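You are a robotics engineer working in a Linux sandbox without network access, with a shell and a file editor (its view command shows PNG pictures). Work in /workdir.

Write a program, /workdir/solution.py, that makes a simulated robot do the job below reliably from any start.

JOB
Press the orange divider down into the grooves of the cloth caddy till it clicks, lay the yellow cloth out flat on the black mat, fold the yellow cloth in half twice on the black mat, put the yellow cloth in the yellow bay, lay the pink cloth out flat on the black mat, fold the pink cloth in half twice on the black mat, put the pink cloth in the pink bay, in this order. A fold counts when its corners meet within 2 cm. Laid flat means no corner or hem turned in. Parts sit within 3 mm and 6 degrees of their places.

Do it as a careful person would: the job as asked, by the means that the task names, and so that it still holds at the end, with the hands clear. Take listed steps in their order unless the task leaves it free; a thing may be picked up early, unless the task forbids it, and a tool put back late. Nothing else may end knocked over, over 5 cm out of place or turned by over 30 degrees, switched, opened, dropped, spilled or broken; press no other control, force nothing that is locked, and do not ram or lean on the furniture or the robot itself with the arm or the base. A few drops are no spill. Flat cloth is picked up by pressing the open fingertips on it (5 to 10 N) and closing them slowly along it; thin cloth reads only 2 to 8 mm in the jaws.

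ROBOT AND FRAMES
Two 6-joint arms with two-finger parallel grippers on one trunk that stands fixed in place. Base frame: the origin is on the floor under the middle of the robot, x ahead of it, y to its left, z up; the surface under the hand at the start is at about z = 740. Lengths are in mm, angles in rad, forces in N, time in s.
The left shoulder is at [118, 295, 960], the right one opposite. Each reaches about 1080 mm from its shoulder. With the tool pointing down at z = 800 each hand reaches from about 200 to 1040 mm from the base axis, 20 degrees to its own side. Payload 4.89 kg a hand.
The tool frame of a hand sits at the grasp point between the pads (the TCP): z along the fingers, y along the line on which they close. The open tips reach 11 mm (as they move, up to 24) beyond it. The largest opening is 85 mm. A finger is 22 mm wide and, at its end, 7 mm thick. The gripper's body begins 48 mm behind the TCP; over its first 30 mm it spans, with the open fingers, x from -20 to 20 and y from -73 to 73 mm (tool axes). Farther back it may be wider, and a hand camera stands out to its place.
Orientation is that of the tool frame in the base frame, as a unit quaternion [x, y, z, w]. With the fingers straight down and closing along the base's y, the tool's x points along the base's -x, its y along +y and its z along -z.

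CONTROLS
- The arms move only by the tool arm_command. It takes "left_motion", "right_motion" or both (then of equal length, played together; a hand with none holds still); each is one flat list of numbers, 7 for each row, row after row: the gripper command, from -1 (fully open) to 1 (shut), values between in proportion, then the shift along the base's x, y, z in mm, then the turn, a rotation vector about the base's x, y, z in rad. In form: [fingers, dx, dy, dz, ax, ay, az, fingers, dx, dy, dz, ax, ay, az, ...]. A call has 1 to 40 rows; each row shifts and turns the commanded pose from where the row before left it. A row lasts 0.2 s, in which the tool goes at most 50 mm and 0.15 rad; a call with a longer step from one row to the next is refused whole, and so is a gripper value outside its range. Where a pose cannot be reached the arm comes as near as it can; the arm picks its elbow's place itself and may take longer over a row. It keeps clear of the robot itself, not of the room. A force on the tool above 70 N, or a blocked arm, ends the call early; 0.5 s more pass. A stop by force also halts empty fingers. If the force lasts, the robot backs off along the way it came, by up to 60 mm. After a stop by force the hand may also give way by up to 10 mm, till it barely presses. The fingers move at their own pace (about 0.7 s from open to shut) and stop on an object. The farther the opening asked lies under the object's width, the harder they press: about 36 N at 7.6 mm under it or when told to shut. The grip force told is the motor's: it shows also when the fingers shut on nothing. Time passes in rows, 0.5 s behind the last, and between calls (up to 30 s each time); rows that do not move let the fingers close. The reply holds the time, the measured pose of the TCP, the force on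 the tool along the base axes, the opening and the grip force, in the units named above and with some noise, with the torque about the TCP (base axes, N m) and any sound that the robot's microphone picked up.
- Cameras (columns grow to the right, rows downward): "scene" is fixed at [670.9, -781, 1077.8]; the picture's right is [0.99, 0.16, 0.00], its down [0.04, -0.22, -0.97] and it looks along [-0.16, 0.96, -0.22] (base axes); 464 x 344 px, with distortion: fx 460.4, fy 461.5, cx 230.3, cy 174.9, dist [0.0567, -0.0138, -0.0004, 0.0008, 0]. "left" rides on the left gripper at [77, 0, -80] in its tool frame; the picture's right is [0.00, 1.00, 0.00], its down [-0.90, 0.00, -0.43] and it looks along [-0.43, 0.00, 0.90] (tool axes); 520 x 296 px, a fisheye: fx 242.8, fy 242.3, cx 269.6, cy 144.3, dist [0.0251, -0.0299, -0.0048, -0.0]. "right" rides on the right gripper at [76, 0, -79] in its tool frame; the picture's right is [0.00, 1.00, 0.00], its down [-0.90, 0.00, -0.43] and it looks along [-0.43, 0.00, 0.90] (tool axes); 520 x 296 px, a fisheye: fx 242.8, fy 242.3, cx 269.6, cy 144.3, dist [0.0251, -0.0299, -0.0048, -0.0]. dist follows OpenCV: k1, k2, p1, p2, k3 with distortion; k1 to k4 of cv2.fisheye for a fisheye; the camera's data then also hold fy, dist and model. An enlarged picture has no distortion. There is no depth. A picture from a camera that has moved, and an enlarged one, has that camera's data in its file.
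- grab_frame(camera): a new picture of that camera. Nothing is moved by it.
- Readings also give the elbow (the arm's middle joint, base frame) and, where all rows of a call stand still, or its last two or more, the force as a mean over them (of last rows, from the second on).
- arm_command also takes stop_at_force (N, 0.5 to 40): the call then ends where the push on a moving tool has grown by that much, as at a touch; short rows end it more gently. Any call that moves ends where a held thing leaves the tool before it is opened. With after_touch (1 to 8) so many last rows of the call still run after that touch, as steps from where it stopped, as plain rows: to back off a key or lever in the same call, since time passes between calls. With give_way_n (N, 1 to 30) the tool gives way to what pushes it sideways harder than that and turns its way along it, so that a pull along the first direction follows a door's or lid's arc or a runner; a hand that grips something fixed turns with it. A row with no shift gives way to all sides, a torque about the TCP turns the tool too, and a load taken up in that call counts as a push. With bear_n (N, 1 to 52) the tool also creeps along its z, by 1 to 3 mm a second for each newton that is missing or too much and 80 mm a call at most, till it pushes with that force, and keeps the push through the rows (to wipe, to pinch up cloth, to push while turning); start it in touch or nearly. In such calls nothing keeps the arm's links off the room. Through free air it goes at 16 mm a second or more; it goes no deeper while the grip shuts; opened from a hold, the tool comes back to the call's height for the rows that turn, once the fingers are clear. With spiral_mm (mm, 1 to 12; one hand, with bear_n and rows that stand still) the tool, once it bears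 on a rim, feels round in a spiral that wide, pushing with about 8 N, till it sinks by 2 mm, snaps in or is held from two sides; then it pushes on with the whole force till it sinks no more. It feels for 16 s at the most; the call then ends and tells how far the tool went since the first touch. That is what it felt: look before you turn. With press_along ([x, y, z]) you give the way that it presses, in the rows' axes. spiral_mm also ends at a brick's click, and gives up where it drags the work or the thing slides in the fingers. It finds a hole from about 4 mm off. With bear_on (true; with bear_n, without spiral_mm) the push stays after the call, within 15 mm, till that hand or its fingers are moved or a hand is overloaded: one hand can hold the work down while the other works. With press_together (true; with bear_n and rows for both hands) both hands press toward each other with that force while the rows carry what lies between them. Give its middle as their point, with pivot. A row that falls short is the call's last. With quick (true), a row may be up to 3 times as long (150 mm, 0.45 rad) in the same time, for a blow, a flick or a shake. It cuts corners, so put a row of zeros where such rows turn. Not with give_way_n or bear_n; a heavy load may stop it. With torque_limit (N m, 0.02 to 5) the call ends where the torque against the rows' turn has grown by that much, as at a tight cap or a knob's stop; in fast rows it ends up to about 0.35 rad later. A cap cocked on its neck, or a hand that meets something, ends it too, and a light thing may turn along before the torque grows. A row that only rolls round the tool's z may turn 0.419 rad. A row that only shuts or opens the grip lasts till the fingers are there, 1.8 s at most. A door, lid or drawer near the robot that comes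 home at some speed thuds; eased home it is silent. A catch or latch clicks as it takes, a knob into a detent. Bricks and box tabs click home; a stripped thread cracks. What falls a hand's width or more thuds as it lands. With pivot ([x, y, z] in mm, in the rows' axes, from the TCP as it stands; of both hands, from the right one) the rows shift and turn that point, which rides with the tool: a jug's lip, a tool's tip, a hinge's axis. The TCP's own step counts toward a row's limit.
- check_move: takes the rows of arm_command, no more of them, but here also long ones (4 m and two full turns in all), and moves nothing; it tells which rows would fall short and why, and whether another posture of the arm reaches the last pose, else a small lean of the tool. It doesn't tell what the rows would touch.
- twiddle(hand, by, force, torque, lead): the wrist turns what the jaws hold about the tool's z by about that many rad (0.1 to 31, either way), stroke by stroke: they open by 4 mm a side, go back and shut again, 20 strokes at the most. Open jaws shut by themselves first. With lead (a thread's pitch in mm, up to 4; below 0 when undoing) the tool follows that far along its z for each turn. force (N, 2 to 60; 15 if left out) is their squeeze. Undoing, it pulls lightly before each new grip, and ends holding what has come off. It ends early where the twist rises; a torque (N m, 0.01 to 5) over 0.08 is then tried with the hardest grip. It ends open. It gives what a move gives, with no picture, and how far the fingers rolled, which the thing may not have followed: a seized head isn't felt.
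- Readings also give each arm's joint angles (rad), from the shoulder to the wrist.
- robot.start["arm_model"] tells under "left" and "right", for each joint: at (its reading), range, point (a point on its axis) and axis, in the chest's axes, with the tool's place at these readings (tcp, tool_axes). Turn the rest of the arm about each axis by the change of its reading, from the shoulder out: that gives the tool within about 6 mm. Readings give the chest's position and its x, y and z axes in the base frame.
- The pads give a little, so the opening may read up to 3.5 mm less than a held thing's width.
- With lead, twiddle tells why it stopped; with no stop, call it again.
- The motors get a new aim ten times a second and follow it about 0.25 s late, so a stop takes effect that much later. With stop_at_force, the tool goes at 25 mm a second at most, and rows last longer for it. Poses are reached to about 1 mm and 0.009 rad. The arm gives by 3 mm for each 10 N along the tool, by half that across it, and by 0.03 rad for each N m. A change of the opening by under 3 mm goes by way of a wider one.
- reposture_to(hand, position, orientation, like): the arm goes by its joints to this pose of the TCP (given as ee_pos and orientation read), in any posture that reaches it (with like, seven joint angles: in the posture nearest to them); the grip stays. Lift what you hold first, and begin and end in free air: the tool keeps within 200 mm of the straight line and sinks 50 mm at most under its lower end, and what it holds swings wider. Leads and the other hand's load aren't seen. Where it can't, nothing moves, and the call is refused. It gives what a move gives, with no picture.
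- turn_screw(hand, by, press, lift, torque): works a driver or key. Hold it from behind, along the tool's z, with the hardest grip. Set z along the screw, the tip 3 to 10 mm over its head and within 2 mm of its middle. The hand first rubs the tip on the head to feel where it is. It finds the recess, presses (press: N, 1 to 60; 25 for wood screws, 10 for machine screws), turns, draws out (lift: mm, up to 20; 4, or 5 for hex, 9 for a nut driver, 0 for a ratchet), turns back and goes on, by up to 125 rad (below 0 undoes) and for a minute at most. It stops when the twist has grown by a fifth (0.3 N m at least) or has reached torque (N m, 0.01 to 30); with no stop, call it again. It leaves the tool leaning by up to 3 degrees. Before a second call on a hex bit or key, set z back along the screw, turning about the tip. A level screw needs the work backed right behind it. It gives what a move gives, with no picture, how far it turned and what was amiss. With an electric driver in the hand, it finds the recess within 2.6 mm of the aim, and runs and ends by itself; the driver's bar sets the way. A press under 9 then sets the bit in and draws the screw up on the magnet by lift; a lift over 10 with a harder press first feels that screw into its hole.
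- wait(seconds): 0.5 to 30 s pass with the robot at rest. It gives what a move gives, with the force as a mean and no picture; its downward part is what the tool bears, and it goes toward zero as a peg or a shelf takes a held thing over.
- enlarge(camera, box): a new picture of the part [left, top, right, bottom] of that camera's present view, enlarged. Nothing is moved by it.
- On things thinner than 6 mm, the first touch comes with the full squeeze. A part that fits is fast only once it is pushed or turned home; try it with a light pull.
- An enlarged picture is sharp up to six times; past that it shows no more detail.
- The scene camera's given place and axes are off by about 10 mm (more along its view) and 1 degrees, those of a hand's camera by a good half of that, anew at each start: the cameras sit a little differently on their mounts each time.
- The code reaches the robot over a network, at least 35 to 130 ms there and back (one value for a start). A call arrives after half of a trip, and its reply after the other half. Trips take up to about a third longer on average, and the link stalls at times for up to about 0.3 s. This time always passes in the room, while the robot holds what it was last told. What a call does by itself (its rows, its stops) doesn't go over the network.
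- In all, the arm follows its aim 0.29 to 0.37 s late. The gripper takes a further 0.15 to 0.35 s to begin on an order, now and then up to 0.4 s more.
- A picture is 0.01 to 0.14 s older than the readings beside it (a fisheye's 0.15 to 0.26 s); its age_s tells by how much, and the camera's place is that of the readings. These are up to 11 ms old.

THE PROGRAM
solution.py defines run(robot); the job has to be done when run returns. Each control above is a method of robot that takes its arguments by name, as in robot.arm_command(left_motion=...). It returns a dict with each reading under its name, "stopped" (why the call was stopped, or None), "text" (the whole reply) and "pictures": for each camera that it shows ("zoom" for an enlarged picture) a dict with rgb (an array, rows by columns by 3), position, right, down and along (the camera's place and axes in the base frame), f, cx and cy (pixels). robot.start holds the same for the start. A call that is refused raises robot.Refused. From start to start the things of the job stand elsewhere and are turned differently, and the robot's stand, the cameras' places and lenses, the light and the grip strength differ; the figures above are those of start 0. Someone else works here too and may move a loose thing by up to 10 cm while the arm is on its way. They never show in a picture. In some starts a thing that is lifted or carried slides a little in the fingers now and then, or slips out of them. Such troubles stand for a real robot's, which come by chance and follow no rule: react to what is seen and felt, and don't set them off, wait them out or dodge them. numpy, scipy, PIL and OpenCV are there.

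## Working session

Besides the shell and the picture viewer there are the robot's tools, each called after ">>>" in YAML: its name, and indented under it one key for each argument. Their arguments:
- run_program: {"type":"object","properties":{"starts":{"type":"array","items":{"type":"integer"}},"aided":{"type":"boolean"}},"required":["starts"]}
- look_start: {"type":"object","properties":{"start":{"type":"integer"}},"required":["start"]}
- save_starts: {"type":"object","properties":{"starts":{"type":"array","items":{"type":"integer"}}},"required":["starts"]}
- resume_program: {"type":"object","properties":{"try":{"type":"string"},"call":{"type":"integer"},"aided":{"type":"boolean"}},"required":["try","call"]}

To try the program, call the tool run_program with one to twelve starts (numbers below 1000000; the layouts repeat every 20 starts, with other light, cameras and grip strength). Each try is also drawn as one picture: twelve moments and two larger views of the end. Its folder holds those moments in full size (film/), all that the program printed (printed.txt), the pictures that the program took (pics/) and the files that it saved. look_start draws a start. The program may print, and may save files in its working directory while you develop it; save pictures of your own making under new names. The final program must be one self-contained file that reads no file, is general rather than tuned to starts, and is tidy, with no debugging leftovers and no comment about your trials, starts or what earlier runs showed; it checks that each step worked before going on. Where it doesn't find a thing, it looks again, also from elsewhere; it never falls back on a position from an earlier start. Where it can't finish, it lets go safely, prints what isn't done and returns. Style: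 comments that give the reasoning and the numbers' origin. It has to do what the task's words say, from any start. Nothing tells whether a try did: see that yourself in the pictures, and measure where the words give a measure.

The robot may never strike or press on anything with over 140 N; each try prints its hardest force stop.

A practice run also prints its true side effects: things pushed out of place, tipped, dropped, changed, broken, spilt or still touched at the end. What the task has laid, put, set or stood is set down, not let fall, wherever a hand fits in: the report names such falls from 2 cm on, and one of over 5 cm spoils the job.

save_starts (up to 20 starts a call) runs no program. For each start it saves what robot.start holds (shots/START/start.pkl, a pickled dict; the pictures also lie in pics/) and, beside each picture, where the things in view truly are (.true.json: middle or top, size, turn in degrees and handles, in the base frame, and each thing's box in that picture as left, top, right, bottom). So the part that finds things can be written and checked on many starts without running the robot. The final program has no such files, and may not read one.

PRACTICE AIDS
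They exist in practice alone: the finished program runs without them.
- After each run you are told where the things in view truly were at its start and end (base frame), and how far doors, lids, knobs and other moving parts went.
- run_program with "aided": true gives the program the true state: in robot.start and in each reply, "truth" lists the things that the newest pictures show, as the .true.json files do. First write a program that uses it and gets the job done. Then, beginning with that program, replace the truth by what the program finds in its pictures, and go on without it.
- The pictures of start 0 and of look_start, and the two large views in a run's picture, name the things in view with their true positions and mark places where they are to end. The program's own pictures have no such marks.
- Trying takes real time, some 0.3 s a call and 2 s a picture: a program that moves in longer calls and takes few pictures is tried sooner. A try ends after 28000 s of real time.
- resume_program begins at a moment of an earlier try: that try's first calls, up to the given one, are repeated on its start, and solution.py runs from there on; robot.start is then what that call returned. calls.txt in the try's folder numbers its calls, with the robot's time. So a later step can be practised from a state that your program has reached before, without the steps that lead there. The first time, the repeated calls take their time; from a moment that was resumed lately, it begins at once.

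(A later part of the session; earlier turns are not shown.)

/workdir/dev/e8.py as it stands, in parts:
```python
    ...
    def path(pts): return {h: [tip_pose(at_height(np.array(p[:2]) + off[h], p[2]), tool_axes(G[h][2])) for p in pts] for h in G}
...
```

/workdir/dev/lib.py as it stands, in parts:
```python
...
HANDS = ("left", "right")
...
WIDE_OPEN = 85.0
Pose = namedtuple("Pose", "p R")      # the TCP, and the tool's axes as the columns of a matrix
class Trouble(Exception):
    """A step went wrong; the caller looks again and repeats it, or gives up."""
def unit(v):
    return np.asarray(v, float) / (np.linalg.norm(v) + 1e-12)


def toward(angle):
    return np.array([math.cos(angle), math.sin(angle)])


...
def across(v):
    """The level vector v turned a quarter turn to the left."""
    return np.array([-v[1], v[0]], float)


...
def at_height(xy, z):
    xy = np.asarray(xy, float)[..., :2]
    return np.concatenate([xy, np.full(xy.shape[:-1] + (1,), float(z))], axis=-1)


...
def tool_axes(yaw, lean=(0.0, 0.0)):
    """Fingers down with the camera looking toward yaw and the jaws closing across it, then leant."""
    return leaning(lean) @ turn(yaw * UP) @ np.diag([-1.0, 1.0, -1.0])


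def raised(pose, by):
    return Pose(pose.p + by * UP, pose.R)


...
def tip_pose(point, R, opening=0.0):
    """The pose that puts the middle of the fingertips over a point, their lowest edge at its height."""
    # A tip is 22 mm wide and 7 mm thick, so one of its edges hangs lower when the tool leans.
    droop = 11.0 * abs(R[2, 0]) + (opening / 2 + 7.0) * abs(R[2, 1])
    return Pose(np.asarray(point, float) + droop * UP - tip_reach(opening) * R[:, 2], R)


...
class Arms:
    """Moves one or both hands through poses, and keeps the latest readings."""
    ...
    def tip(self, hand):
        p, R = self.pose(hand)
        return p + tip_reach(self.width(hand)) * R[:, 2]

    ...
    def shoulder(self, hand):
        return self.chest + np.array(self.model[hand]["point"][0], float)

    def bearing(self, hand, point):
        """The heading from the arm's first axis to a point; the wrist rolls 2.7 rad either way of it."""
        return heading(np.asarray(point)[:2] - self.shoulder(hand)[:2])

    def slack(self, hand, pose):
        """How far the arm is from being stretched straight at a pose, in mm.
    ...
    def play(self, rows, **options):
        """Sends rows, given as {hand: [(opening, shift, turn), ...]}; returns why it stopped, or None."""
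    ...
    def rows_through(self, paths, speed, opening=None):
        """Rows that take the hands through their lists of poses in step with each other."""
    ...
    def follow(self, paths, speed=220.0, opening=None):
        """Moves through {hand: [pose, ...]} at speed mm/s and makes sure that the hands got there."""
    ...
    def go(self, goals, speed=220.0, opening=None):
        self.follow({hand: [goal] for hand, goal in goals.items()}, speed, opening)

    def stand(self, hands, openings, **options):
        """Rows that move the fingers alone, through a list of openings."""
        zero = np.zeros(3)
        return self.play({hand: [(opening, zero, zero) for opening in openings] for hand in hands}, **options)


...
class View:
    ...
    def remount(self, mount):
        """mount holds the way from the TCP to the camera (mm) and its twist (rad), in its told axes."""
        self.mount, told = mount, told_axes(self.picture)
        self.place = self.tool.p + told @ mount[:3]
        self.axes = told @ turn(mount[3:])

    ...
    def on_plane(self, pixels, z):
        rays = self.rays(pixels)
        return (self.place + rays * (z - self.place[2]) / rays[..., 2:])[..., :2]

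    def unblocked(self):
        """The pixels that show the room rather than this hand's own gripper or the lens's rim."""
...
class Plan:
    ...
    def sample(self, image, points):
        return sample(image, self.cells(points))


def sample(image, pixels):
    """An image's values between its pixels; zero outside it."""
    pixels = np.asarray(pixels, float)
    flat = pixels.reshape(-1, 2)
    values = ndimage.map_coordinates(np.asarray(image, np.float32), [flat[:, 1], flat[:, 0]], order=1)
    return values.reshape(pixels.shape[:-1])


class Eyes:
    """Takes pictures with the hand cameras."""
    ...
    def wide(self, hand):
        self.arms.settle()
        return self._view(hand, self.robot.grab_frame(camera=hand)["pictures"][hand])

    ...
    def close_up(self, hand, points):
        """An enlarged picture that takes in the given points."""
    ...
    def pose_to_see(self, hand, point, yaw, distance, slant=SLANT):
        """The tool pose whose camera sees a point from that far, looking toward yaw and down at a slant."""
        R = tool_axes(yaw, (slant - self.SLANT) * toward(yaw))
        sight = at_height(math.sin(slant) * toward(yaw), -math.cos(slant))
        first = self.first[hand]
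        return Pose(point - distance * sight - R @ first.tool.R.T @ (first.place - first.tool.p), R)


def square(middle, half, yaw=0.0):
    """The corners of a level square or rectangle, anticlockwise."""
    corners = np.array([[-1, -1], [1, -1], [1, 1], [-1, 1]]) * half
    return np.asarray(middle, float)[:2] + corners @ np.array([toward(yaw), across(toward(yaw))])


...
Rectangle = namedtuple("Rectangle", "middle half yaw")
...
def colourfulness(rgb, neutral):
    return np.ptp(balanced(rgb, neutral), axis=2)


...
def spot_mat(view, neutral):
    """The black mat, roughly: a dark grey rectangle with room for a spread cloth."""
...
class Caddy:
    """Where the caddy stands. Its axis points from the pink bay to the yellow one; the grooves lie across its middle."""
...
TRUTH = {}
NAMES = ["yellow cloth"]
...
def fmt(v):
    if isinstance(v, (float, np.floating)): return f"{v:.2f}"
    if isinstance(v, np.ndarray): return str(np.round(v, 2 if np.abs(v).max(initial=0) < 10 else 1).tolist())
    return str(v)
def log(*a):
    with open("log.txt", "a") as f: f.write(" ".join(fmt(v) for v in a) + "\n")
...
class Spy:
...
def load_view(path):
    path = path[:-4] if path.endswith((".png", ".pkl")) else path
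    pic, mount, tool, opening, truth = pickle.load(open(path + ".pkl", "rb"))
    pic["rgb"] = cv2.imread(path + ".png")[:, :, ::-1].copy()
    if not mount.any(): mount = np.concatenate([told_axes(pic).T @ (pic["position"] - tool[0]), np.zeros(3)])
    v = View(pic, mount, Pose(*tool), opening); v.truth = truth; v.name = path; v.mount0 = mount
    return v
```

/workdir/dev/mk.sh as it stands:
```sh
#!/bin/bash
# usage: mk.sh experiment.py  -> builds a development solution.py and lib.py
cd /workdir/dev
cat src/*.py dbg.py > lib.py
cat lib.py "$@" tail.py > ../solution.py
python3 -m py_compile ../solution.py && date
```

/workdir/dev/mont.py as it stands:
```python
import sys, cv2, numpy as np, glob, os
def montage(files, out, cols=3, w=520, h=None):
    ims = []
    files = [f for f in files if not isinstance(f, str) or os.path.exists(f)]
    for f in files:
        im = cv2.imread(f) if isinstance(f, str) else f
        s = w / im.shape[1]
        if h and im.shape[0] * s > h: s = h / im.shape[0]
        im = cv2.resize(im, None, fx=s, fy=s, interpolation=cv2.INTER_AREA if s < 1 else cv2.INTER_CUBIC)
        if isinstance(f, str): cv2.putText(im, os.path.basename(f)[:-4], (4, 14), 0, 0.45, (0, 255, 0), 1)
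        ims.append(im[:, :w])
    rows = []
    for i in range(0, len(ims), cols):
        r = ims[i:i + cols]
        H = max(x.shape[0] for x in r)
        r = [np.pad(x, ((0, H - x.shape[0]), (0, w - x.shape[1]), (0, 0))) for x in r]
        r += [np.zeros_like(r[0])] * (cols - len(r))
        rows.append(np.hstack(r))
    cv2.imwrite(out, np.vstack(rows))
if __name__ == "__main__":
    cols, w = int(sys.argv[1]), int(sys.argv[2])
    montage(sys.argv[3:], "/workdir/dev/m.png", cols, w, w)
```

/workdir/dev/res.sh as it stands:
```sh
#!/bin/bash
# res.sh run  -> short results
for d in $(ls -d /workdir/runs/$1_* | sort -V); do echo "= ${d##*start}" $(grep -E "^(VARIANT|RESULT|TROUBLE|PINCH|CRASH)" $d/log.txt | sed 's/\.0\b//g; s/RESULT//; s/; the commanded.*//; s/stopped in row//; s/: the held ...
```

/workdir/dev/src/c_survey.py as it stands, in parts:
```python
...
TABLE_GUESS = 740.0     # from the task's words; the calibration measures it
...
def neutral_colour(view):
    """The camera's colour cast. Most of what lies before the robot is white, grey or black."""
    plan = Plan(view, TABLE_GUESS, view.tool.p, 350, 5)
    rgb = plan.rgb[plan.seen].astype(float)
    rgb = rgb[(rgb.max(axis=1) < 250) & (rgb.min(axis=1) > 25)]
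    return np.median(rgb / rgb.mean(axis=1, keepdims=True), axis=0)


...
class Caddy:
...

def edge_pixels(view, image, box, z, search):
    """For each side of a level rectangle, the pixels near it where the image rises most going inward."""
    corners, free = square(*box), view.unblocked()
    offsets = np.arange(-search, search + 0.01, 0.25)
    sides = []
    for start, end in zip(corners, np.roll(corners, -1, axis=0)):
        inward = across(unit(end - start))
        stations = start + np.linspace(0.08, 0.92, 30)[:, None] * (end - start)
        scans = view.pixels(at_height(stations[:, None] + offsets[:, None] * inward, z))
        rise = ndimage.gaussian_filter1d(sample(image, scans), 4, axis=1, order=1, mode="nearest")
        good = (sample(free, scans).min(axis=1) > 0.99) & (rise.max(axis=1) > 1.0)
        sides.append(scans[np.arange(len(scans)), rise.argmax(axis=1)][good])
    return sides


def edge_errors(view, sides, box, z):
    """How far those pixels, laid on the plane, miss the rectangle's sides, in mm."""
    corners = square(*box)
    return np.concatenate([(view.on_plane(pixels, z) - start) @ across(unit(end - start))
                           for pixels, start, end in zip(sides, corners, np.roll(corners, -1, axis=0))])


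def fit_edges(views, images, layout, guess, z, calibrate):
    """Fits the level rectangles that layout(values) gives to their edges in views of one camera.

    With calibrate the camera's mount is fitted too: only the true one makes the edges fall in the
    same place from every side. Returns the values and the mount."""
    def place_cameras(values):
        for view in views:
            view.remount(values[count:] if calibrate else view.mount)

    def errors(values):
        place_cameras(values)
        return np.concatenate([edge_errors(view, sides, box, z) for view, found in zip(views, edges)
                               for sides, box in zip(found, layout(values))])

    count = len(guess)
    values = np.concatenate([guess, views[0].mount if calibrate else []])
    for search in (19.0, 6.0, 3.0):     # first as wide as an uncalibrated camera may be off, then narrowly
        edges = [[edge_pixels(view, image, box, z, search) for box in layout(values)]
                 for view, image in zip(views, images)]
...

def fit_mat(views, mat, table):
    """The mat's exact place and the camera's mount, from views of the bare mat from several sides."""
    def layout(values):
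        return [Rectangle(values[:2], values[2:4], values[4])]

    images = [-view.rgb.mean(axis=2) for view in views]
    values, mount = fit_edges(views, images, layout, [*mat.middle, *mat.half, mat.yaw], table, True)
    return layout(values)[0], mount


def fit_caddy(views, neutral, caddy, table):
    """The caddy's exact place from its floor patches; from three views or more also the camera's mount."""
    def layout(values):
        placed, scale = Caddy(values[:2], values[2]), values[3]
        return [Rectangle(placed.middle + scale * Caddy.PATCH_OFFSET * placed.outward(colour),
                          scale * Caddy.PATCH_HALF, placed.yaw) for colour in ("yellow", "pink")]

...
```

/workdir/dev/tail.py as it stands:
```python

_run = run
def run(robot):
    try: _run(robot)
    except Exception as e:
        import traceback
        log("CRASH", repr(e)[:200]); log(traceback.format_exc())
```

>>> run_program:
  starts: [0,1,2,3]
  aided: true

```text
start 0: the program ran to its end; ended at 388 s after 235 calls; force stops 0; side effects: none; picture: runs/017_start0/film.png
truly, at the start (base frame, mm): handled divider middle [620.0, -181.0, 788.0], turned 3.0 degrees; yellow cloth middle [630.0, 671.0, 755.0], its own corners [[554.0, 775.0, 747.0], [554.0, 568.0, 744.0], [705.0, 582.0, 741.0], [712.0, 776.0, 741.0]], 36% lying open; black mat top [730.0, 330.0, 740.0], turned 90.0 degrees; yellow bay top [828.0, 0.0, 744.0], turned 90.0 degrees; pink cloth middle [831.0, 671.0, 754.0], its own corners [[723.0, 769.0, 743.0], [744.0, 578.0, 741.0], [887.0, 573.0, 741.0], [900.0, 764.0, 741.0]], 37% lying open; pink bay top [632.0, 0.0, 744.0], turned 90.0 degrees; cloth caddy middle [730.0, 0.0, 760.0], turned -90.0 degrees; divider stand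 middle [620.0, -181.0, 751.0], turned 3.0 degrees
truly, at the end (base frame, mm): handled divider middle [620.0, -181.0, 788.0], turned 3.0 degrees; yellow cloth middle [839.0, 30.0, 755.0], its own corners [[781.0, 85.0, 794.0], [745.0, 78.0, 745.0], [755.0, 69.0, 745.0], [835.0, 93.0, 745.0]], 25% lying open; black mat top [730.0, 330.0, 740.0], turned 90.0 degrees; yellow bay top [829.0, 4.0, 744.0], turned 91.0 degrees; pink cloth middle [633.0, -4.0, 751.0], its own corners [[674.0, 79.0, 745.0], [706.0, 71.0, 746.0], [716.0, 48.0, 745.0], [684.0, 72.0, 750.0]], 26% lying open; pink bay top [633.0, 1.0, 744.0], turned 91.0 degrees; divider stand middle [620.0, -181.0, 751.0], turned 3.0 degrees; silicone spacer middle [380.0, -305.0, 749.0], turned -90.0 degrees; silicone spacer middle [392.0, -355.0, 749.0], turned -90.0 degrees; cloth caddy middle [731.0, 3.0, 760.0], turned -89.0 degrees; carriage plate middle [540.0, -370.0, 762.0], turned -90.0 degrees; silicone spacer middle [380.0, -405.0, 749.0], turned -90.0 degrees

start 1: the program ran to its end; ended at 369 s after 228 calls; force stops 0; side effects: none; picture: runs/017_start1/film.png
truly, at the start (base frame, mm): handled divider middle [673.0, -190.0, 788.0], turned 20.0 degrees; yellow cloth middle [630.0, 671.0, 755.0], its own corners [[554.0, 775.0, 747.0], [554.0, 568.0, 744.0], [705.0, 582.0, 741.0], [712.0, 776.0, 741.0]], 36% lying open; black mat top [730.0, 330.0, 740.0], turned 90.0 degrees; yellow bay top [828.0, 0.0, 744.0], turned 90.0 degrees; pink cloth middle [831.0, 671.0, 754.0], its own corners [[723.0, 769.0, 743.0], [744.0, 578.0, 741.0], [887.0, 573.0, 741.0], [900.0, 764.0, 741.0]], 37% lying open; pink bay top [632.0, 0.0, 744.0], turned 90.0 degrees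; cloth caddy middle [730.0, 0.0, 760.0], turned -90.0 degrees; divider stand middle [673.0, -190.0, 751.0], turned 20.0 degrees; silicone spacer middle [380.0, -305.0, 749.0], turned -90.0 degrees
truly, at the end (base frame, mm): handled divider middle [673.0, -190.0, 788.0], turned 20.0 degrees; yellow cloth middle [788.0, 68.0, 766.0], its own corners [[843.0, 83.0, 753.0], [734.0, 115.0, 741.0], [682.0, 125.0, 747.0], [825.0, 94.0, 754.0]], 24% lying open; black mat top [730.0, 330.0, 740.0], turned 90.0 degrees; yellow bay top [828.0, 0.0, 744.0], turned 90.0 degrees; pink cloth middle [632.0, 26.0, 754.0], its own corners [[677.0, 95.0, 797.0], [697.0, 81.0, 767.0], [720.0, 66.0, 770.0], [670.0, 91.0, 778.0]], 26% lying open; pink bay top [632.0, 0.0, 744.0], turned 90.0 degrees; silicone spacer middle [380.0, -305.0, 749.0], turned -90.0 degrees; divider stand middle [673.0, -190.0, 751.0], turned 20.0 degrees; silicone spacer middle [392.0, -355.0, 749.0], turned -90.0 degrees; cloth caddy middle [730.0, 0.0, 760.0], turned -90.0 degrees; carriage plate middle [540.0, -370.0, 762.0], turned -90.0 degrees; silicone spacer middle [380.0, -405.0, 749.0], turned -90.0 degrees

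start 2: the program ran to its end; ended at 370 s after 235 calls; force stops 0; side effects: none; picture: runs/017_start2/film.png
truly, at the start (base frame, mm): handled divider middle [620.0, -191.0, 788.0], turned 12.0 degrees; yellow cloth middle [630.0, 671.0, 755.0], its own corners [[554.0, 775.0, 747.0], [554.0, 568.0, 744.0], [705.0, 582.0, 741.0], [712.0, 776.0, 741.0]], 36% lying open; black mat top [730.0, 330.0, 740.0], turned 90.0 degrees; yellow bay top [828.0, 0.0, 744.0], turned 90.0 degrees; pink cloth middle [831.0, 671.0, 754.0], its own corners [[723.0, 769.0, 743.0], [744.0, 578.0, 741.0], [887.0, 573.0, 741.0], [900.0, 764.0, 741.0]], 37% lying open; pink bay top [632.0, 0.0, 744.0], turned 90.0 degrees; cloth caddy middle [730.0, 0.0, 760.0], turned -90.0 degrees; divider stand middle [620.0, -191.0, 751.0], turned 12.0 degrees; silicone spacer middle [380.0, -305.0, 749.0], turned -90.0 degrees
truly, at the end (base frame, mm): handled divider middle [620.0, -191.0, 788.0], turned 12.0 degrees; yellow cloth middle [824.0, 11.0, 750.0], its own corners [[752.0, 94.0, 759.0], [738.0, 77.0, 746.0], [744.0, 72.0, 745.0], [771.0, 77.0, 745.0]], 28% lying open; black mat top [730.0, 330.0, 740.0], turned 90.0 degrees; yellow bay top [828.0, 0.0, 744.0], turned 90.0 degrees; pink cloth middle [634.0, -3.0, 751.0], its own corners [[701.0, 73.0, 745.0], [702.0, 67.0, 747.0], [712.0, 61.0, 748.0], [702.0, 74.0, 749.0]], 26% lying open; pink bay top [632.0, 0.0, 744.0], turned 90.0 degrees; divider stand middle [620.0, -191.0, 751.0], turned 12.0 degrees; silicone spacer middle [380.0, -305.0, 749.0], turned -90.0 degrees; silicone spacer middle [392.0, -355.0, 749.0], turned -90.0 degrees; cloth caddy middle [730.0, 0.0, 760.0], turned -90.0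 degrees; carriage plate middle [540.0, -370.0, 762.0], turned -90.0 degrees; silicone spacer middle [380.0, -405.0, 749.0], turned -90.0 degrees

start 3: the program ran to its end; ended at 390 s after 228 calls; force stops 0; side effects: none; picture: runs/017_start3/film.png
truly, at the start (base frame, mm): handled divider middle [780.0, -194.0, 788.0], turned 11.0 degrees; yellow cloth middle [630.0, 671.0, 755.0], its own corners [[554.0, 775.0, 747.0], [553.0, 568.0, 744.0], [705.0, 582.0, 741.0], [712.0, 776.0, 741.0]], 36% lying open; black mat top [730.0, 330.0, 740.0], turned 90.0 degrees; yellow bay top [828.0, 0.0, 744.0], turned 90.0 degrees; pink cloth middle [831.0, 671.0, 754.0], its own corners [[723.0, 769.0, 743.0], [744.0, 579.0, 741.0], [886.0, 574.0, 741.0], [900.0, 764.0, 741.0]], 37% lying open; pink bay top [632.0, 0.0, 744.0], turned 90.0 degrees; cloth caddy middle [730.0, 0.0, 760.0], turned -90.0 degrees; divider stand middle [780.0, -194.0, 751.0], turned 11.0 degrees
truly, at the end (base frame, mm): handled divider middle [780.0, -194.0, 788.0], turned 11.0 degrees; yellow cloth middle [815.0, -8.0, 753.0], its own corners [[736.0, 80.0, 746.0], [761.0, 10.0, 747.0], [760.0, 24.0, 745.0], [767.0, 65.0, 745.0]], 30% lying open; black mat top [730.0, 330.0, 740.0], turned 90.0 degrees; yellow bay top [828.0, 0.0, 744.0], turned 90.0 degrees; pink cloth middle [637.0, 2.0, 753.0], its own corners [[700.0, 73.0, 745.0], [696.0, 52.0, 746.0], [714.0, 65.0, 745.0], [696.0, 82.0, 750.0]], 26% lying open; pink bay top [632.0, 0.0, 744.0], turned 90.0 degrees; silicone spacer middle [380.0, -305.0, 749.0], turned -90.0 degrees; silicone spacer middle [392.0, -355.0, 749.0], turned -90.0 degrees; cloth caddy middle [730.0, 0.0, 760.0],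 turned -90.0 degrees; carriage plate middle [540.0, -370.0, 762.0], turned -90.0 degrees; carriage rest middle [540.0, -370.0, 747.0], turned -90.0 degrees; silicone spacer middle [380.0, -405.0, 749.0], turned -90.0 degrees
```

```bash
cd /workdir/dev; ./res.sh 017 | sed 's/VARIANT//g; s/PINCH/P/g'; grep -E "view|RESULT|PINCH" ../runs/017_start0/log.txt | cut -c1-16 | tr -d '\n' | sed 's/ *view v//g'
```

```text
= 0 P 3 2.4 f1 [-9,8] [-4,6]  | 45 14 0 t [-8,8] [-5,5] P 2.9 3.7 z [29,1,3,30] f2 [[10,70],[-17,3],[0,0],[34,58]] 75 P 3.8 0 z [148,81,79,109] bay [[26,16],[-10,9],[0,0],[80,24]] 91 P 2.3 2.6 f1 [-4,7] [-2,5]  | 45 14 0.40 t [-4,7] [-3,5] P 4.1 3.4 z [27,19,25,29] f2 [[-14,18],[-3,6],[0,0],[-4,0]] 22 P 4.5 5.6 z [72,68,71,107] bay [[-42,31],[-10,23],[0,0],[-32,24]] 52
= 1 P 2.7 2.7 f1 [-9,7] [-5,2]  | 105 14 0 t [-8,9] [-5,3] P 3.1 5.3 z [28,1,1,30] f2 [[21,90],[-15,-18],[0,0],[37,68]] 113 P 6.8 0.2 z [72,1,3,33] bay [[161,-41],[52,-8],[0,0],[143,-30]] 166 P 3 3.4 f1 [-3,12] [-1,5]  | 105 14 0.70 t [-2,13] [-2,6] P 2.7 3.4 z [28,1,4,30] f2 [[-45,78],[-2,11],[0,0],[-43,62]] 90 P 4.8 0 z [90,67,60,121] bay [[-43,29],[-23,15],[0,0],[-50,25]] 55
= 2 P 3.8 2.2 f1 [-9,7] [-4,5]  | 45 20 0 t [-8,6] [-7,3] P 4.3 4.6 z [28,20,25,37] f2 [[-8,21],[-9,9],[0,0],[21,16]] 30 P 3.7 2.9 z [83,65,64,80] bay [[8,22],[-6,5],[0,0],[27,5]] 33 P 2.5 2.5 f1 [-4,7] [-2,2]  | 45 20 0.40 t [-4,6] [-2,2] P 4.2 4.4 z [27,19,23,32] f2 [[-14,16],[-1,2],[0,0],[-8,8]] 21 P 3.9 5.3 z [64,65,66,92] bay [[-11,12],[-10,6],[0,0],[-10,13]] 16
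= 3 P 2.8 3.6 f1 [-8,9] [-4,3]  | 105 20 0 t [-5,13] [-7,5] P 4.3 3.6 z [43,24,34,43] f2 [[-13,20],[-12,7],[0,0],[19,12]] 32 P 2.3 3.5 z [67,24,37,60] bay [[-24,56],[1,-14],[0,0],[7,41]] 74 P 2.9 2.9 f1 [-2,9] [-1,2]  | 105 20 0.70 t [-1,11] [-2,4] P 3.9 5 z [27,20,23,41] f2 [[-10,11],[1,-6],[0,0],[-10,11]] 20 P 3.8 3.9 z [62,65,66,91] bay [[-14,8],[-18,-13],[0,0],[-18,17]] 30
/001_l/002_r/003_l/004_l/005_l/006_l/007_l/008_l/009_l/010_l/011_lPINCH 3.0 2.4/012_l/013_lRESULT f1 [-9, 8/014_lRESULT t [-8, 8]/015_l/016_lPINCH 2.9 3.7/017_l/018_lRESULT z [29, 1,/019_lRESULT f2 [[10,/020_lPINCH 3.8 0.0/021_l/022_lRESULT z [148, 8/023_lRESULT bay [[26,/024_l/025_l/026_l/027_l/028_l/029_lPINCH 2.3 2.6/030_l/031_lRESULT f1 [-4, 7/032_lRESULT t [-4, 7]/033_l/034_lPINCH 4.1 3.4/035_l/036_lRESULT z [27, 19/037_lRESULT f2 [[-14,/038_lPINCH 4.5 5.6/039_l/040_lRESULT z [72, 68/041_lRESULT bay [[-42/042_l
```

```bash
cd /workdir/dev; python3 mont.py 5 310 ../runs/017_start2/v/0{15,16,17,18,19,20,21,22,23,24,33,34,35,36,37,38,39,40,41,42}_l.png
```

```text
(no output)
```

View /workdir/dev/m.png

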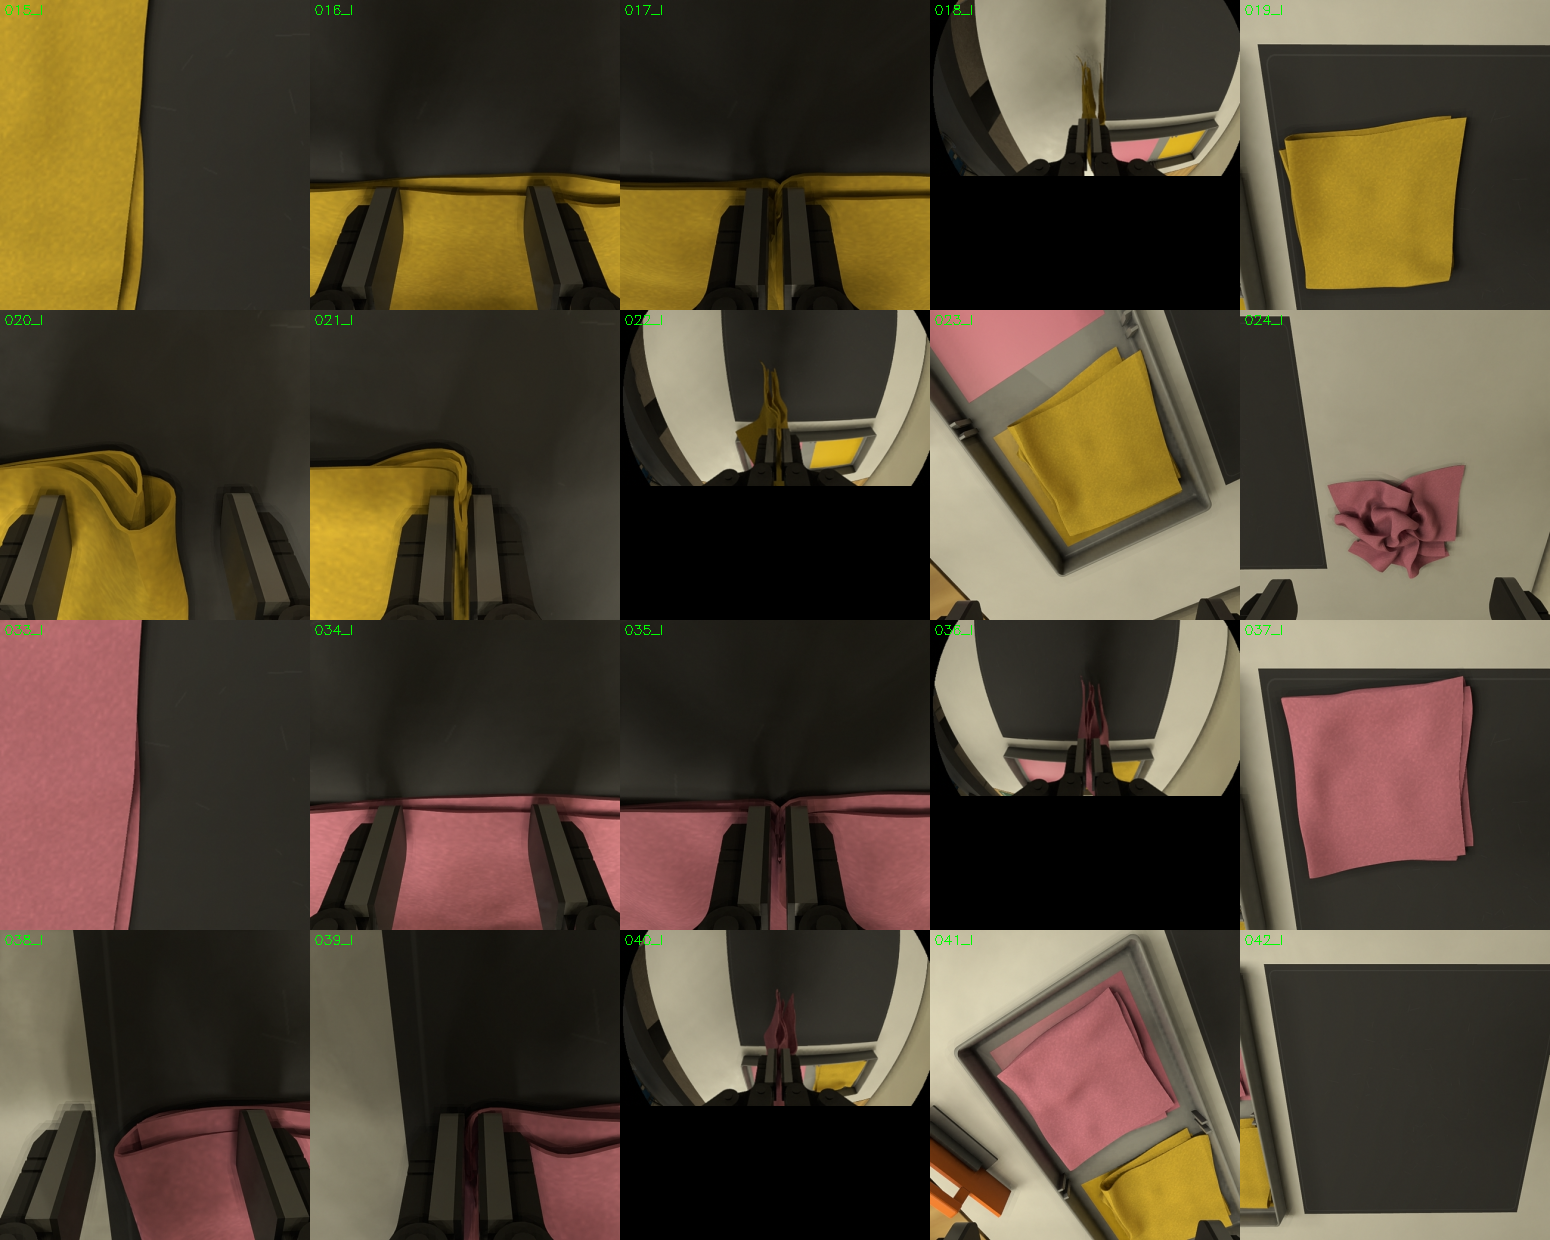

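```bash
cd /workdir/dev; python3 - <<'EOF'
s = open('src/c_survey.py').read()
a = s.index('def edge_pixels'); 
s = s[:a] + '''def edge_pixels(view, image, box, z, search):
    """For each side of a level rectangle, the pixels near it where the image rises most going inward."""
    corners, free = square(*box), view.unblocked()
    offsets = np.arange(-search, search + 0.01, 0.2)
    sides = []
    for start, end in zip(corners, np.roll(corners, -1, axis=0)):
        inward = across(unit(end - start))
        stations = start + np.linspace(0.06, 0.94, 45)[:, None] * (end - start)
        scans = view.pixels(at_height(stations[:, None] + offsets[:, None] * inward, z))
        rise = ndimage.gaussian_filter1d(sample(image, scans), 4, axis=1, order=1, mode="nearest")
        good = (sample(free, scans).min(axis=1) > 0.99) & (rise.max(axis=1) > 0.8)
        sides.append(scans[np.arange(len(scans)), rise.argmax(axis=1)][good])
    return sides


def edge_errors(view, sides, box, z):
    """How far those pixels, laid on the plane, miss the rectangle's sides, in mm."""
    corners = square(*box)
    return np.concatenate([(view.on_plane(pixels, z) - start) @ across(unit(end - start))
                           for pixels, start, end in zip(sides, corners, np.roll(corners, -1, axis=0))])


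def fit_edges(views, images, layout, guess, z, calibrate):
    """Fits the level rectangles that layout(values) gives to their edges in views of one camera.

    With calibrate the camera's mount is fitted too: only the true one makes the edges fall in the
    same place from every side and distance. Returns the values and the mount."""
    def misses(values):
        for view in views:
            view.remount(values[count:] if calibrate else told)
        return np.concatenate([edge_errors(view, sides, box, z) for view, found in zip(views, edges)
                               for sides, box in zip(found, layout(values))])

    def errors(values):
        # The task puts the mount within about 6 mm and 0.01 rad of the told one.
        return np.concatenate([misses(values), 0.3 * (views[0].mount - told) / np.repeat([6.0, 0.01], 3)])

    count, told = len(guess), views[0].mount
    values = np.concatenate([guess, told if calibrate else []])
    for search in (19.0, 6.0, 3.0):     # first as wide as an uncalibrated camera may be off, then narrowly
        edges = [[edge_pixels(view, image, box, z, search) for box in layout(values)]
                 for view, image in zip(views, images)]
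        if len(misses(values)) < 60 * len(views):
            raise Trouble("too little of the outline is in sight")
        values = least_squares(errors, values, loss="cauchy", f_scale=search / 5, x_scale="jac", max_nfev=40).x
        typical = np.percentile(np.abs(misses(values)), 80)
    log("fit_edges", values[:count], views[0].mount[:3] - told[:3], 1000 * views[0].mount[3:], typical)
    if typical > 1.2:
        raise Trouble("the outline does not fit")
    return values[:count], views[0].mount


''' + s[s.index('def fit_mat'):]
open('src/c_survey.py', 'w').write(s)
EOF
cat > src/d_bench.py <<'EOF'


class Bench:
    """The workplace as the robot has found it: table height, mat and caddy."""

    def __init__(self, robot):
        self.arms = Arms(robot)
        self.eyes = Eyes(robot, self.arms)
        self.neutral = {hand: neutral_colour(self.eyes.first[hand]) for hand in HANDS}
        self.table = TABLE_GUESS
        self.mat = self.caddy = None

    def over(self, xy, height):
        return at_height(xy, self.table + height)

    def reach(self, hand, xy, height, yaw, lean=(0.0, 0.0), opening=0.0):
        """The pose with the fingertips there; at the rim of the arm's reach they lean outward as needed."""
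        outward = toward(self.arms.bearing(hand, xy))
        for more in np.arange(0.0, 0.8, 0.04):
            pose = tip_pose(self.over(xy, height), tool_axes(yaw, lean + more * outward), opening)
            if self.arms.slack(hand, pose) > 10.0:
                break
        return pose

    def park(self, hand):
        """Takes a hand out of the other's way: first sideways at a safe height, as the arms may overlap."""
        side = 1 if hand == "left" else -1
        rest = Pose(self.over(self.arms.shoulder(hand)[:2] + [370, 220], 260), tool_axes(-0.6 * side))
        p, R = self.arms.aim[hand]
        if np.linalg.norm(p - rest.p) > 5:
            high = at_height(p, max(p[2], self.table + 135))        # the fingertips clear the divider
            aside = at_height((p + rest.p) / 2, high[2])
            self.arms.follow({hand: [Pose(high, R), Pose(aside, R), rest]})

    def face(self, hand, point, yaw, distance, slant=Eyes.SLANT):
        """Turns a hand's camera on a point, from nearer the shoulder if that is all the arm can do."""
        pose = self.eyes.pose_to_see(hand, point, yaw, distance, slant)
        while self.arms.slack(hand, pose) < 15.0:
            pose = Pose(pose.p + 10.0 * unit(self.arms.shoulder(hand) - pose.p), pose.R)
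        self.arms.go({hand: pose}, opening=WIDE_OPEN)

    def look(self, hand, xy, half, yaw, distance, slant=Eyes.SLANT):
        """An enlarged picture of a square of the table."""
        self.face(hand, self.over(xy, 0), yaw, distance, slant)
        return self.eyes.close_up(hand, self.over(square(xy, half, yaw), 0))

    def search(self, hand, spot, name):
        """Looks over the table on the hand's side, from one place after another, till spot finds the thing."""
        side = 1 if hand == "left" else -1
        for y, yaw in ((250, 0.0), (100, 0.0), (450, 0.0), (250, -0.7), (250, 0.7), (0, -0.4)):
            self.arms.go({hand: Pose(self.over([540, side * y], 440), tool_axes(side * yaw))}, opening=WIDE_OPEN)
            found = spot(self.eyes.wide(hand), self.neutral[hand])
            if found is not None:
                return found
        raise Trouble(f"the {name} is nowhere to be seen")

    def survey_mat(self):
        """Finds the mat, feels the table's height on it and calibrates the left camera on its outline."""
        self.park("right")
        mat = self.search("left", spot_mat, "black mat")
        self.arms.go({"left": self.reach("left", mat.middle, 20, 0.0)}, opening=0.0)
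        self.arms.play(self.arms.rows_through({"left": [raised(self.arms.aim["left"], -45)]}, 15), stop_at_force=3)
        self.arms.stand(["left"], [0.0] * 5, bear_n=4)
        self.table = self.arms.tip("left")[2] + 0.5         # the pads give that much
        log("table", self.table)
        self.arms.go({"left": raised(self.arms.aim["left"], 100)})
        # The whole mat from three sides fixes the camera's twist, a corner from close by its place.
        corner = min(square(*mat), key=lambda xy: np.linalg.norm(xy - self.arms.shoulder("left")[:2]))
        corner = corner + 0.2 * (mat.middle - corner)
        views = [self.look("left", corner, 110, 1.5, 260, 0.5)]
        views += [self.look("left", mat.middle, mat.half.max() + 35, yaw, 520) for yaw in (1.5, 0.0, -1.5)]
        views += [self.look("left", corner, 110, -1.5, 260, 0.5)]
        self.mat, self.eyes.mount["left"] = fit_mat(views, mat, self.table)

    def survey_caddy(self):
        """Finds the empty caddy and calibrates the right camera on its floor patches."""
        self.park("left")
        caddy = self.search("right", spot_bays, "cloth caddy")
        views = [self.look("right", caddy.middle, 210, yaw, distance, slant)
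                 for yaw, distance, slant in ((-1.2, 330, 0.1), (0.2, 470, 0.3), (1.6, 330, 0.4))]
        self.caddy, self.eyes.mount["right"] = fit_caddy(views, self.neutral["right"], caddy, self.table)
EOF
cat > e13.py <<'EOF'

def run(robot):
    robot = Spy(robot); NAMES[:] = ["handled divider"]
    b = Bench(robot); a = b.arms
    b.survey_mat()
    for o in (40, 0):
        a.go({"left": b.reach("left", [480, 480], 40, -1.57)}, opening=o)
        b.eyes.close_up("left", a.tip("left") + 30 * np.array([[1, 1, 0], [-1, -1, 0]]))
    b.survey_caddy()
    for o in (40, 0):
        a.go({"right": b.reach("right", [450, 0], 120, 1.57)}, opening=o)
        b.eyes.close_up("right", a.tip("right") + 30 * np.array([[1, 1, 0], [-1, -1, 0]]))
    t = TRUTH["handled divider"]; log(t)
    c = np.array(t["centre"]); yaw = math.radians(t["yaw"]) + math.pi / 2
    for dy, d, sl in ((0, 330, .23), (-1.57, 330, .23), (-.8, 300, .4), (-1.57, 200, .23)):
        b.face("right", c, yaw + dy, d, sl)
        b.eyes.close_up("right", at_height(square(c, 120, yaw + dy), 790))
EOF
./mk.sh e13.py
```

```text
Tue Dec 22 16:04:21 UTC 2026
```

>>> run_program:
  starts: [103,111]
  aided: true

```text
start 103: the program ran to its end; ended at 83 s after 65 calls; force stops 0; side effects: none; picture: runs/018_start103/film.png
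truly, at the start (base frame, mm): handled divider middle [780.0, -194.0, 788.0], turned 11.0 degrees; yellow cloth middle [630.0, 671.0, 755.0], its own corners [[554.0, 775.0, 747.0], [554.0, 568.0, 744.0], [705.0, 582.0, 741.0], [712.0, 776.0, 741.0]], 36% lying open; black mat top [730.0, 330.0, 740.0], turned 90.0 degrees; yellow bay top [828.0, 0.0, 744.0], turned 90.0 degrees; pink cloth middle [831.0, 671.0, 754.0], its own corners [[723.0, 769.0, 743.0], [744.0, 578.0, 741.0], [887.0, 573.0, 741.0], [900.0, 764.0, 741.0]], 37% lying open; pink bay top [632.0, 0.0, 744.0], turned 90.0 degrees; cloth caddy middle [730.0, 0.0, 760.0], turned -90.0 degrees; divider stand middle [780.0, -194.0, 751.0], turned 11.0 degrees
truly, at the end (base frame, mm): handled divider middle [780.0, -194.0, 788.0], turned 11.0 degrees; yellow cloth middle [630.0, 671.0, 755.0], its own corners [[554.0, 775.0, 747.0], [554.0, 568.0, 744.0], [705.0, 582.0, 741.0], [712.0, 776.0, 741.0]], 36% lying open; black mat top [730.0, 330.0, 740.0], turned 90.0 degrees; yellow bay top [828.0, 0.0, 744.0], turned 90.0 degrees; pink cloth middle [831.0, 671.0, 754.0], its own corners [[723.0, 769.0, 743.0], [744.0, 578.0, 741.0], [887.0, 573.0, 741.0], [900.0, 764.0, 741.0]], 37% lying open; pink bay top [632.0, 0.0, 744.0], turned 90.0 degrees; divider stand middle [780.0, -194.0, 751.0], turned 11.0 degrees; cloth caddy middle [730.0, 0.0, 760.0], turned -90.0 degrees; carriage plate middle [540.0, -370.0, 762.0], turned -90.0 degrees; carriage rest middle [540.0, -370.0, 747.0], turned -90.0 degrees; leaflet middle [789.0, -560.0, 873.0], turned -90.0 degrees

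start 111: the program ran to its end; ended at 86 s after 65 calls; force stops 0; side effects: none; picture: runs/018_start111/film.png
truly, at the start (base frame, mm): handled divider middle [750.0, -177.0, 788.0], turned -26.0 degrees; yellow cloth middle [630.0, 671.0, 755.0], its own corners [[554.0, 775.0, 747.0], [554.0, 568.0, 744.0], [705.0, 582.0, 741.0], [712.0, 776.0, 741.0]], 36% lying open; black mat top [730.0, 330.0, 740.0], turned 90.0 degrees; yellow bay top [828.0, 0.0, 744.0], turned 90.0 degrees; pink cloth middle [831.0, 671.0, 754.0], its own corners [[723.0, 769.0, 743.0], [744.0, 578.0, 741.0], [887.0, 573.0, 741.0], [900.0, 764.0, 741.0]], 37% lying open; pink bay top [632.0, 0.0, 744.0], turned 90.0 degrees; cloth caddy middle [730.0, 0.0, 760.0], turned -90.0 degrees; divider stand middle [750.0, -177.0, 751.0], turned -26.0 degrees
truly, at the end (base frame, mm): handled divider middle [750.0, -177.0, 788.0], turned -26.0 degrees; yellow cloth middle [630.0, 671.0, 755.0], its own corners [[554.0, 775.0, 747.0], [554.0, 568.0, 744.0], [705.0, 582.0, 741.0], [712.0, 776.0, 741.0]], 36% lying open; black mat top [730.0, 330.0, 740.0], turned 90.0 degrees; yellow bay top [828.0, 0.0, 744.0], turned 90.0 degrees; pink cloth middle [831.0, 671.0, 754.0], its own corners [[723.0, 769.0, 743.0], [744.0, 578.0, 741.0], [887.0, 573.0, 741.0], [900.0, 764.0, 741.0]], 37% lying open; pink bay top [632.0, 0.0, 744.0], turned 90.0 degrees; divider stand middle [750.0, -177.0, 751.0], turned -26.0 degrees; cloth caddy middle [730.0, 0.0, 760.0], turned -90.0 degrees; carriage plate middle [540.0, -370.0, 762.0], turned -90.0 degrees; carriage rest middle [540.0, -370.0, 747.0], turned -90.0 degrees; leaflet middle [789.0, -560.0, 873.0], turned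 -90.0 degrees; silicone spacer middle [380.0, -305.0, 749.0], turned -90.0 degrees; silicone spacer middle [392.0, -355.0, 749.0], turned -90.0 degrees
```

```bash
cd /workdir/dev; for d in ../runs/018_*; do grep -E "fit_edges|table|CRASH|STOP|^\{" $d/log.txt | cut -c1-600; done; python3 mont.py 7 220 ../runs/018_start103/v/*.png
```

```text
    #8 [11s real 12] L n=15 p=[713.0, 332.3, 763.8] F=[-0.2, -0.5, 2.1] w=0.1 g=21.4 STOP stopped in row 9 (left hand): the force on the tool changed by as much as was asked; the commanded pose now lies on the row's line 
table 740.21
fit_edges [1888.1, 332.8, 199.9, 1357.5, 1.6] [-1.45, 0.66, -4.22] [6.63, -2.49, -6.72] 0.19
fit_edges [730.2, 0.1, 0.0, 1.0] [0.49, -3.33, -6.16] [9.3, -0.88, 8.69] 0.18
{'name': 'handled divider', 'centre': [780.0, -194.0, 788.0], 'size': [188.0, 14.0, 89.0], 'yaw': 11.0, 'tilt': 0, 'foot_top_z': [744.0, 833.0]}
    #8 [12s real 12] L n=15 p=[707.7, 323.7, 763.9] F=[0.0, -1.1, -0.2] w=0.0 g=19.3 STOP stopped in row 9 (left hand): the force on the tool changed by as much as was asked; the commanded pose now lies on the row's line 
table 740.31
fit_edges [730.2, 329.0, 200.4, 200.4, 1.6] [-2.14, 7.93, 3.2] [-4.9, 5.2, 12.9] 0.22
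fit_edges [730.1, -0.5, 0.0, 1.0] [0.5, 3.0, 16.6] [-4.9, -6.5, -11.9] 0.04
{'name': 'handled divider', 'centre': [750.0, -177.0, 788.0], 'size': [188.0, 14.0, 89.0], 'yaw': -26.0, 'tilt': 0, 'foot_top_z': [744.0, 833.0]}
```

View /workdir/dev/m.png

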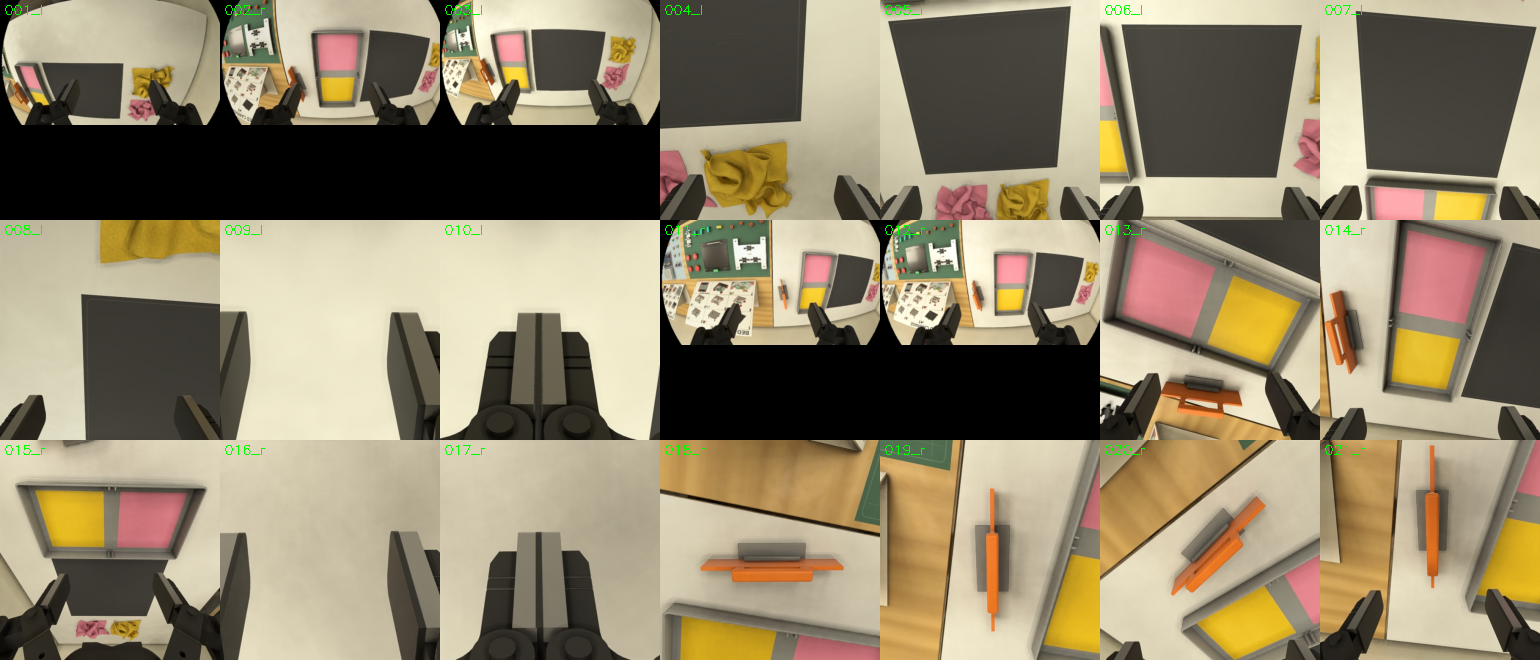

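```bash
cd /workdir/dev; cat > t6.py <<'EOF'
from lib import *
import lib, glob
lib.log = lambda *a: print(*[fmt(v) for v in a])
for run in sorted(glob.glob('../runs/018_*')):
    V = {int(os.path.basename(f)[:3]): load_view(f) for f in glob.glob(run + '/v/*.png')}
    nl, nr = neutral_colour(V[1]), neutral_colour(V[2])
    print([spot_mat(V[i], nl) for i in (3,5,6,7)])
    mat, m = fit_mat([V[i] for i in range(4, 9)], Rectangle(np.array([730., 330]), np.array([200., 200]), 0), 740.2)
    def tips(v, m):
        v.remount(m)
        g = v.rgb.mean(axis=2); bg = np.median(g[:50])
        dark = g < 0.75 * bg
        c = v.pixels(v.tool.p + v.tool.R @ [11, 0, 24.1])
        col = int(c[0]); top = np.argmax(dark[:, col - 25]); row = np.where(dark[top + 12])[0]
        s = np.linalg.norm(v.tool.p + v.tool.R @ [11, 0, 24.1] - v.place) / v.focal[0]
        print('  tip err mm', ((row.min() + row.max()) / 2 - c[0]) * s, (top - .5 - c[1]) * s, 'width', np.ptp(row) * s)
    tips(V[10], m)
    cad, m = fit_caddy([V[i] for i in (13, 14, 15)], nr, Caddy([730, 0], 0), 740.2)
    tips(V[17], m)
    for i in (13,14,15):
        im = colourfulness(V[i].rgb, nr)
        print([[len(s) for s in edge_pixels(V[i], im, Rectangle(np.array([x, 0.]), 80, 0), 744.2, 6)] for x in (630, 830)])
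EOF
python3 t6.py
```

```text
[Rectangle(middle=array([712.6, 333.4]), half=array([198. , 175.5]), yaw=1.5707963267948966), Rectangle(middle=array([726.1, 335.1]), half=array([198., 198.]), yaw=1.5707963267948966), Rectangle(middle=array([734.49995422, 333.89990845]), half=array([197.99995422, 199.49995422]), yaw=-0.0), Rectangle(middle=array([734.90004578, 326.19990845]), half=array([197.99995422, 197.99995422]), yaw=1.5707963267948966)]
fit_edges [730.5, 330.3, 199.9, 199.9, 0.0] [-1.41, 0.62, -4.14] [6.61, -2.54, -6.84] 0.17
  tip err mm 0.12407460796115485 2.157415221837793 width 11.900976350746799
fit_edges [730.2, 0.1, 0.0, 1.0] [0.49, -3.35, -6.1] [9.3, -0.88, 8.75] 0.19
  tip err mm 0.44107163090679186 2.2017445711099586 width 11.71550383738331
[[45, 45, 45, 45], [40, 42, 45, 45]]
[[45, 45, 45, 45], [45, 45, 45, 45]]
[[45, 45, 45, 45], [45, 45, 45, 45]]
[Rectangle(middle=array([707.8, 324.7]), half=array([198., 189.]), yaw=1.5707963267948966), Rectangle(middle=array([733.1, 318.6]), half=array([199.5, 199.5]), yaw=1.5707963267948966), Rectangle(middle=array([718.2, 326.2]), half=array([201. , 199.5]), yaw=1.5707963267948966), Rectangle(middle=array([725.9, 340.8]), half=array([199.5, 199.5]), yaw=1.5707963267948966)]
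fit_edges [730.2, 329.0, 200.4, 200.4, -0.0] [-2.15, 7.79, 3.31] [-5.1, 5.2, 12.7] 0.21
  tip err mm 0.11024438612632553 2.6747053626771584 width 11.885886097018739
fit_edges [730.1, -0.5, 0.0, 1.0] [0.4, 3.0, 16.7] [-4.8, -6.4, -12.2] 0.03
  tip err mm 0.059919434949032846 2.0480286354146737 width 11.91690302434065
[[45, 45, 45, 45], [40, 34, 45, 45]]
[[45, 45, 45, 36], [45, 45, 45, 45]]
[[45, 45, 45, 45], [45, 45, 45, 45]]
```

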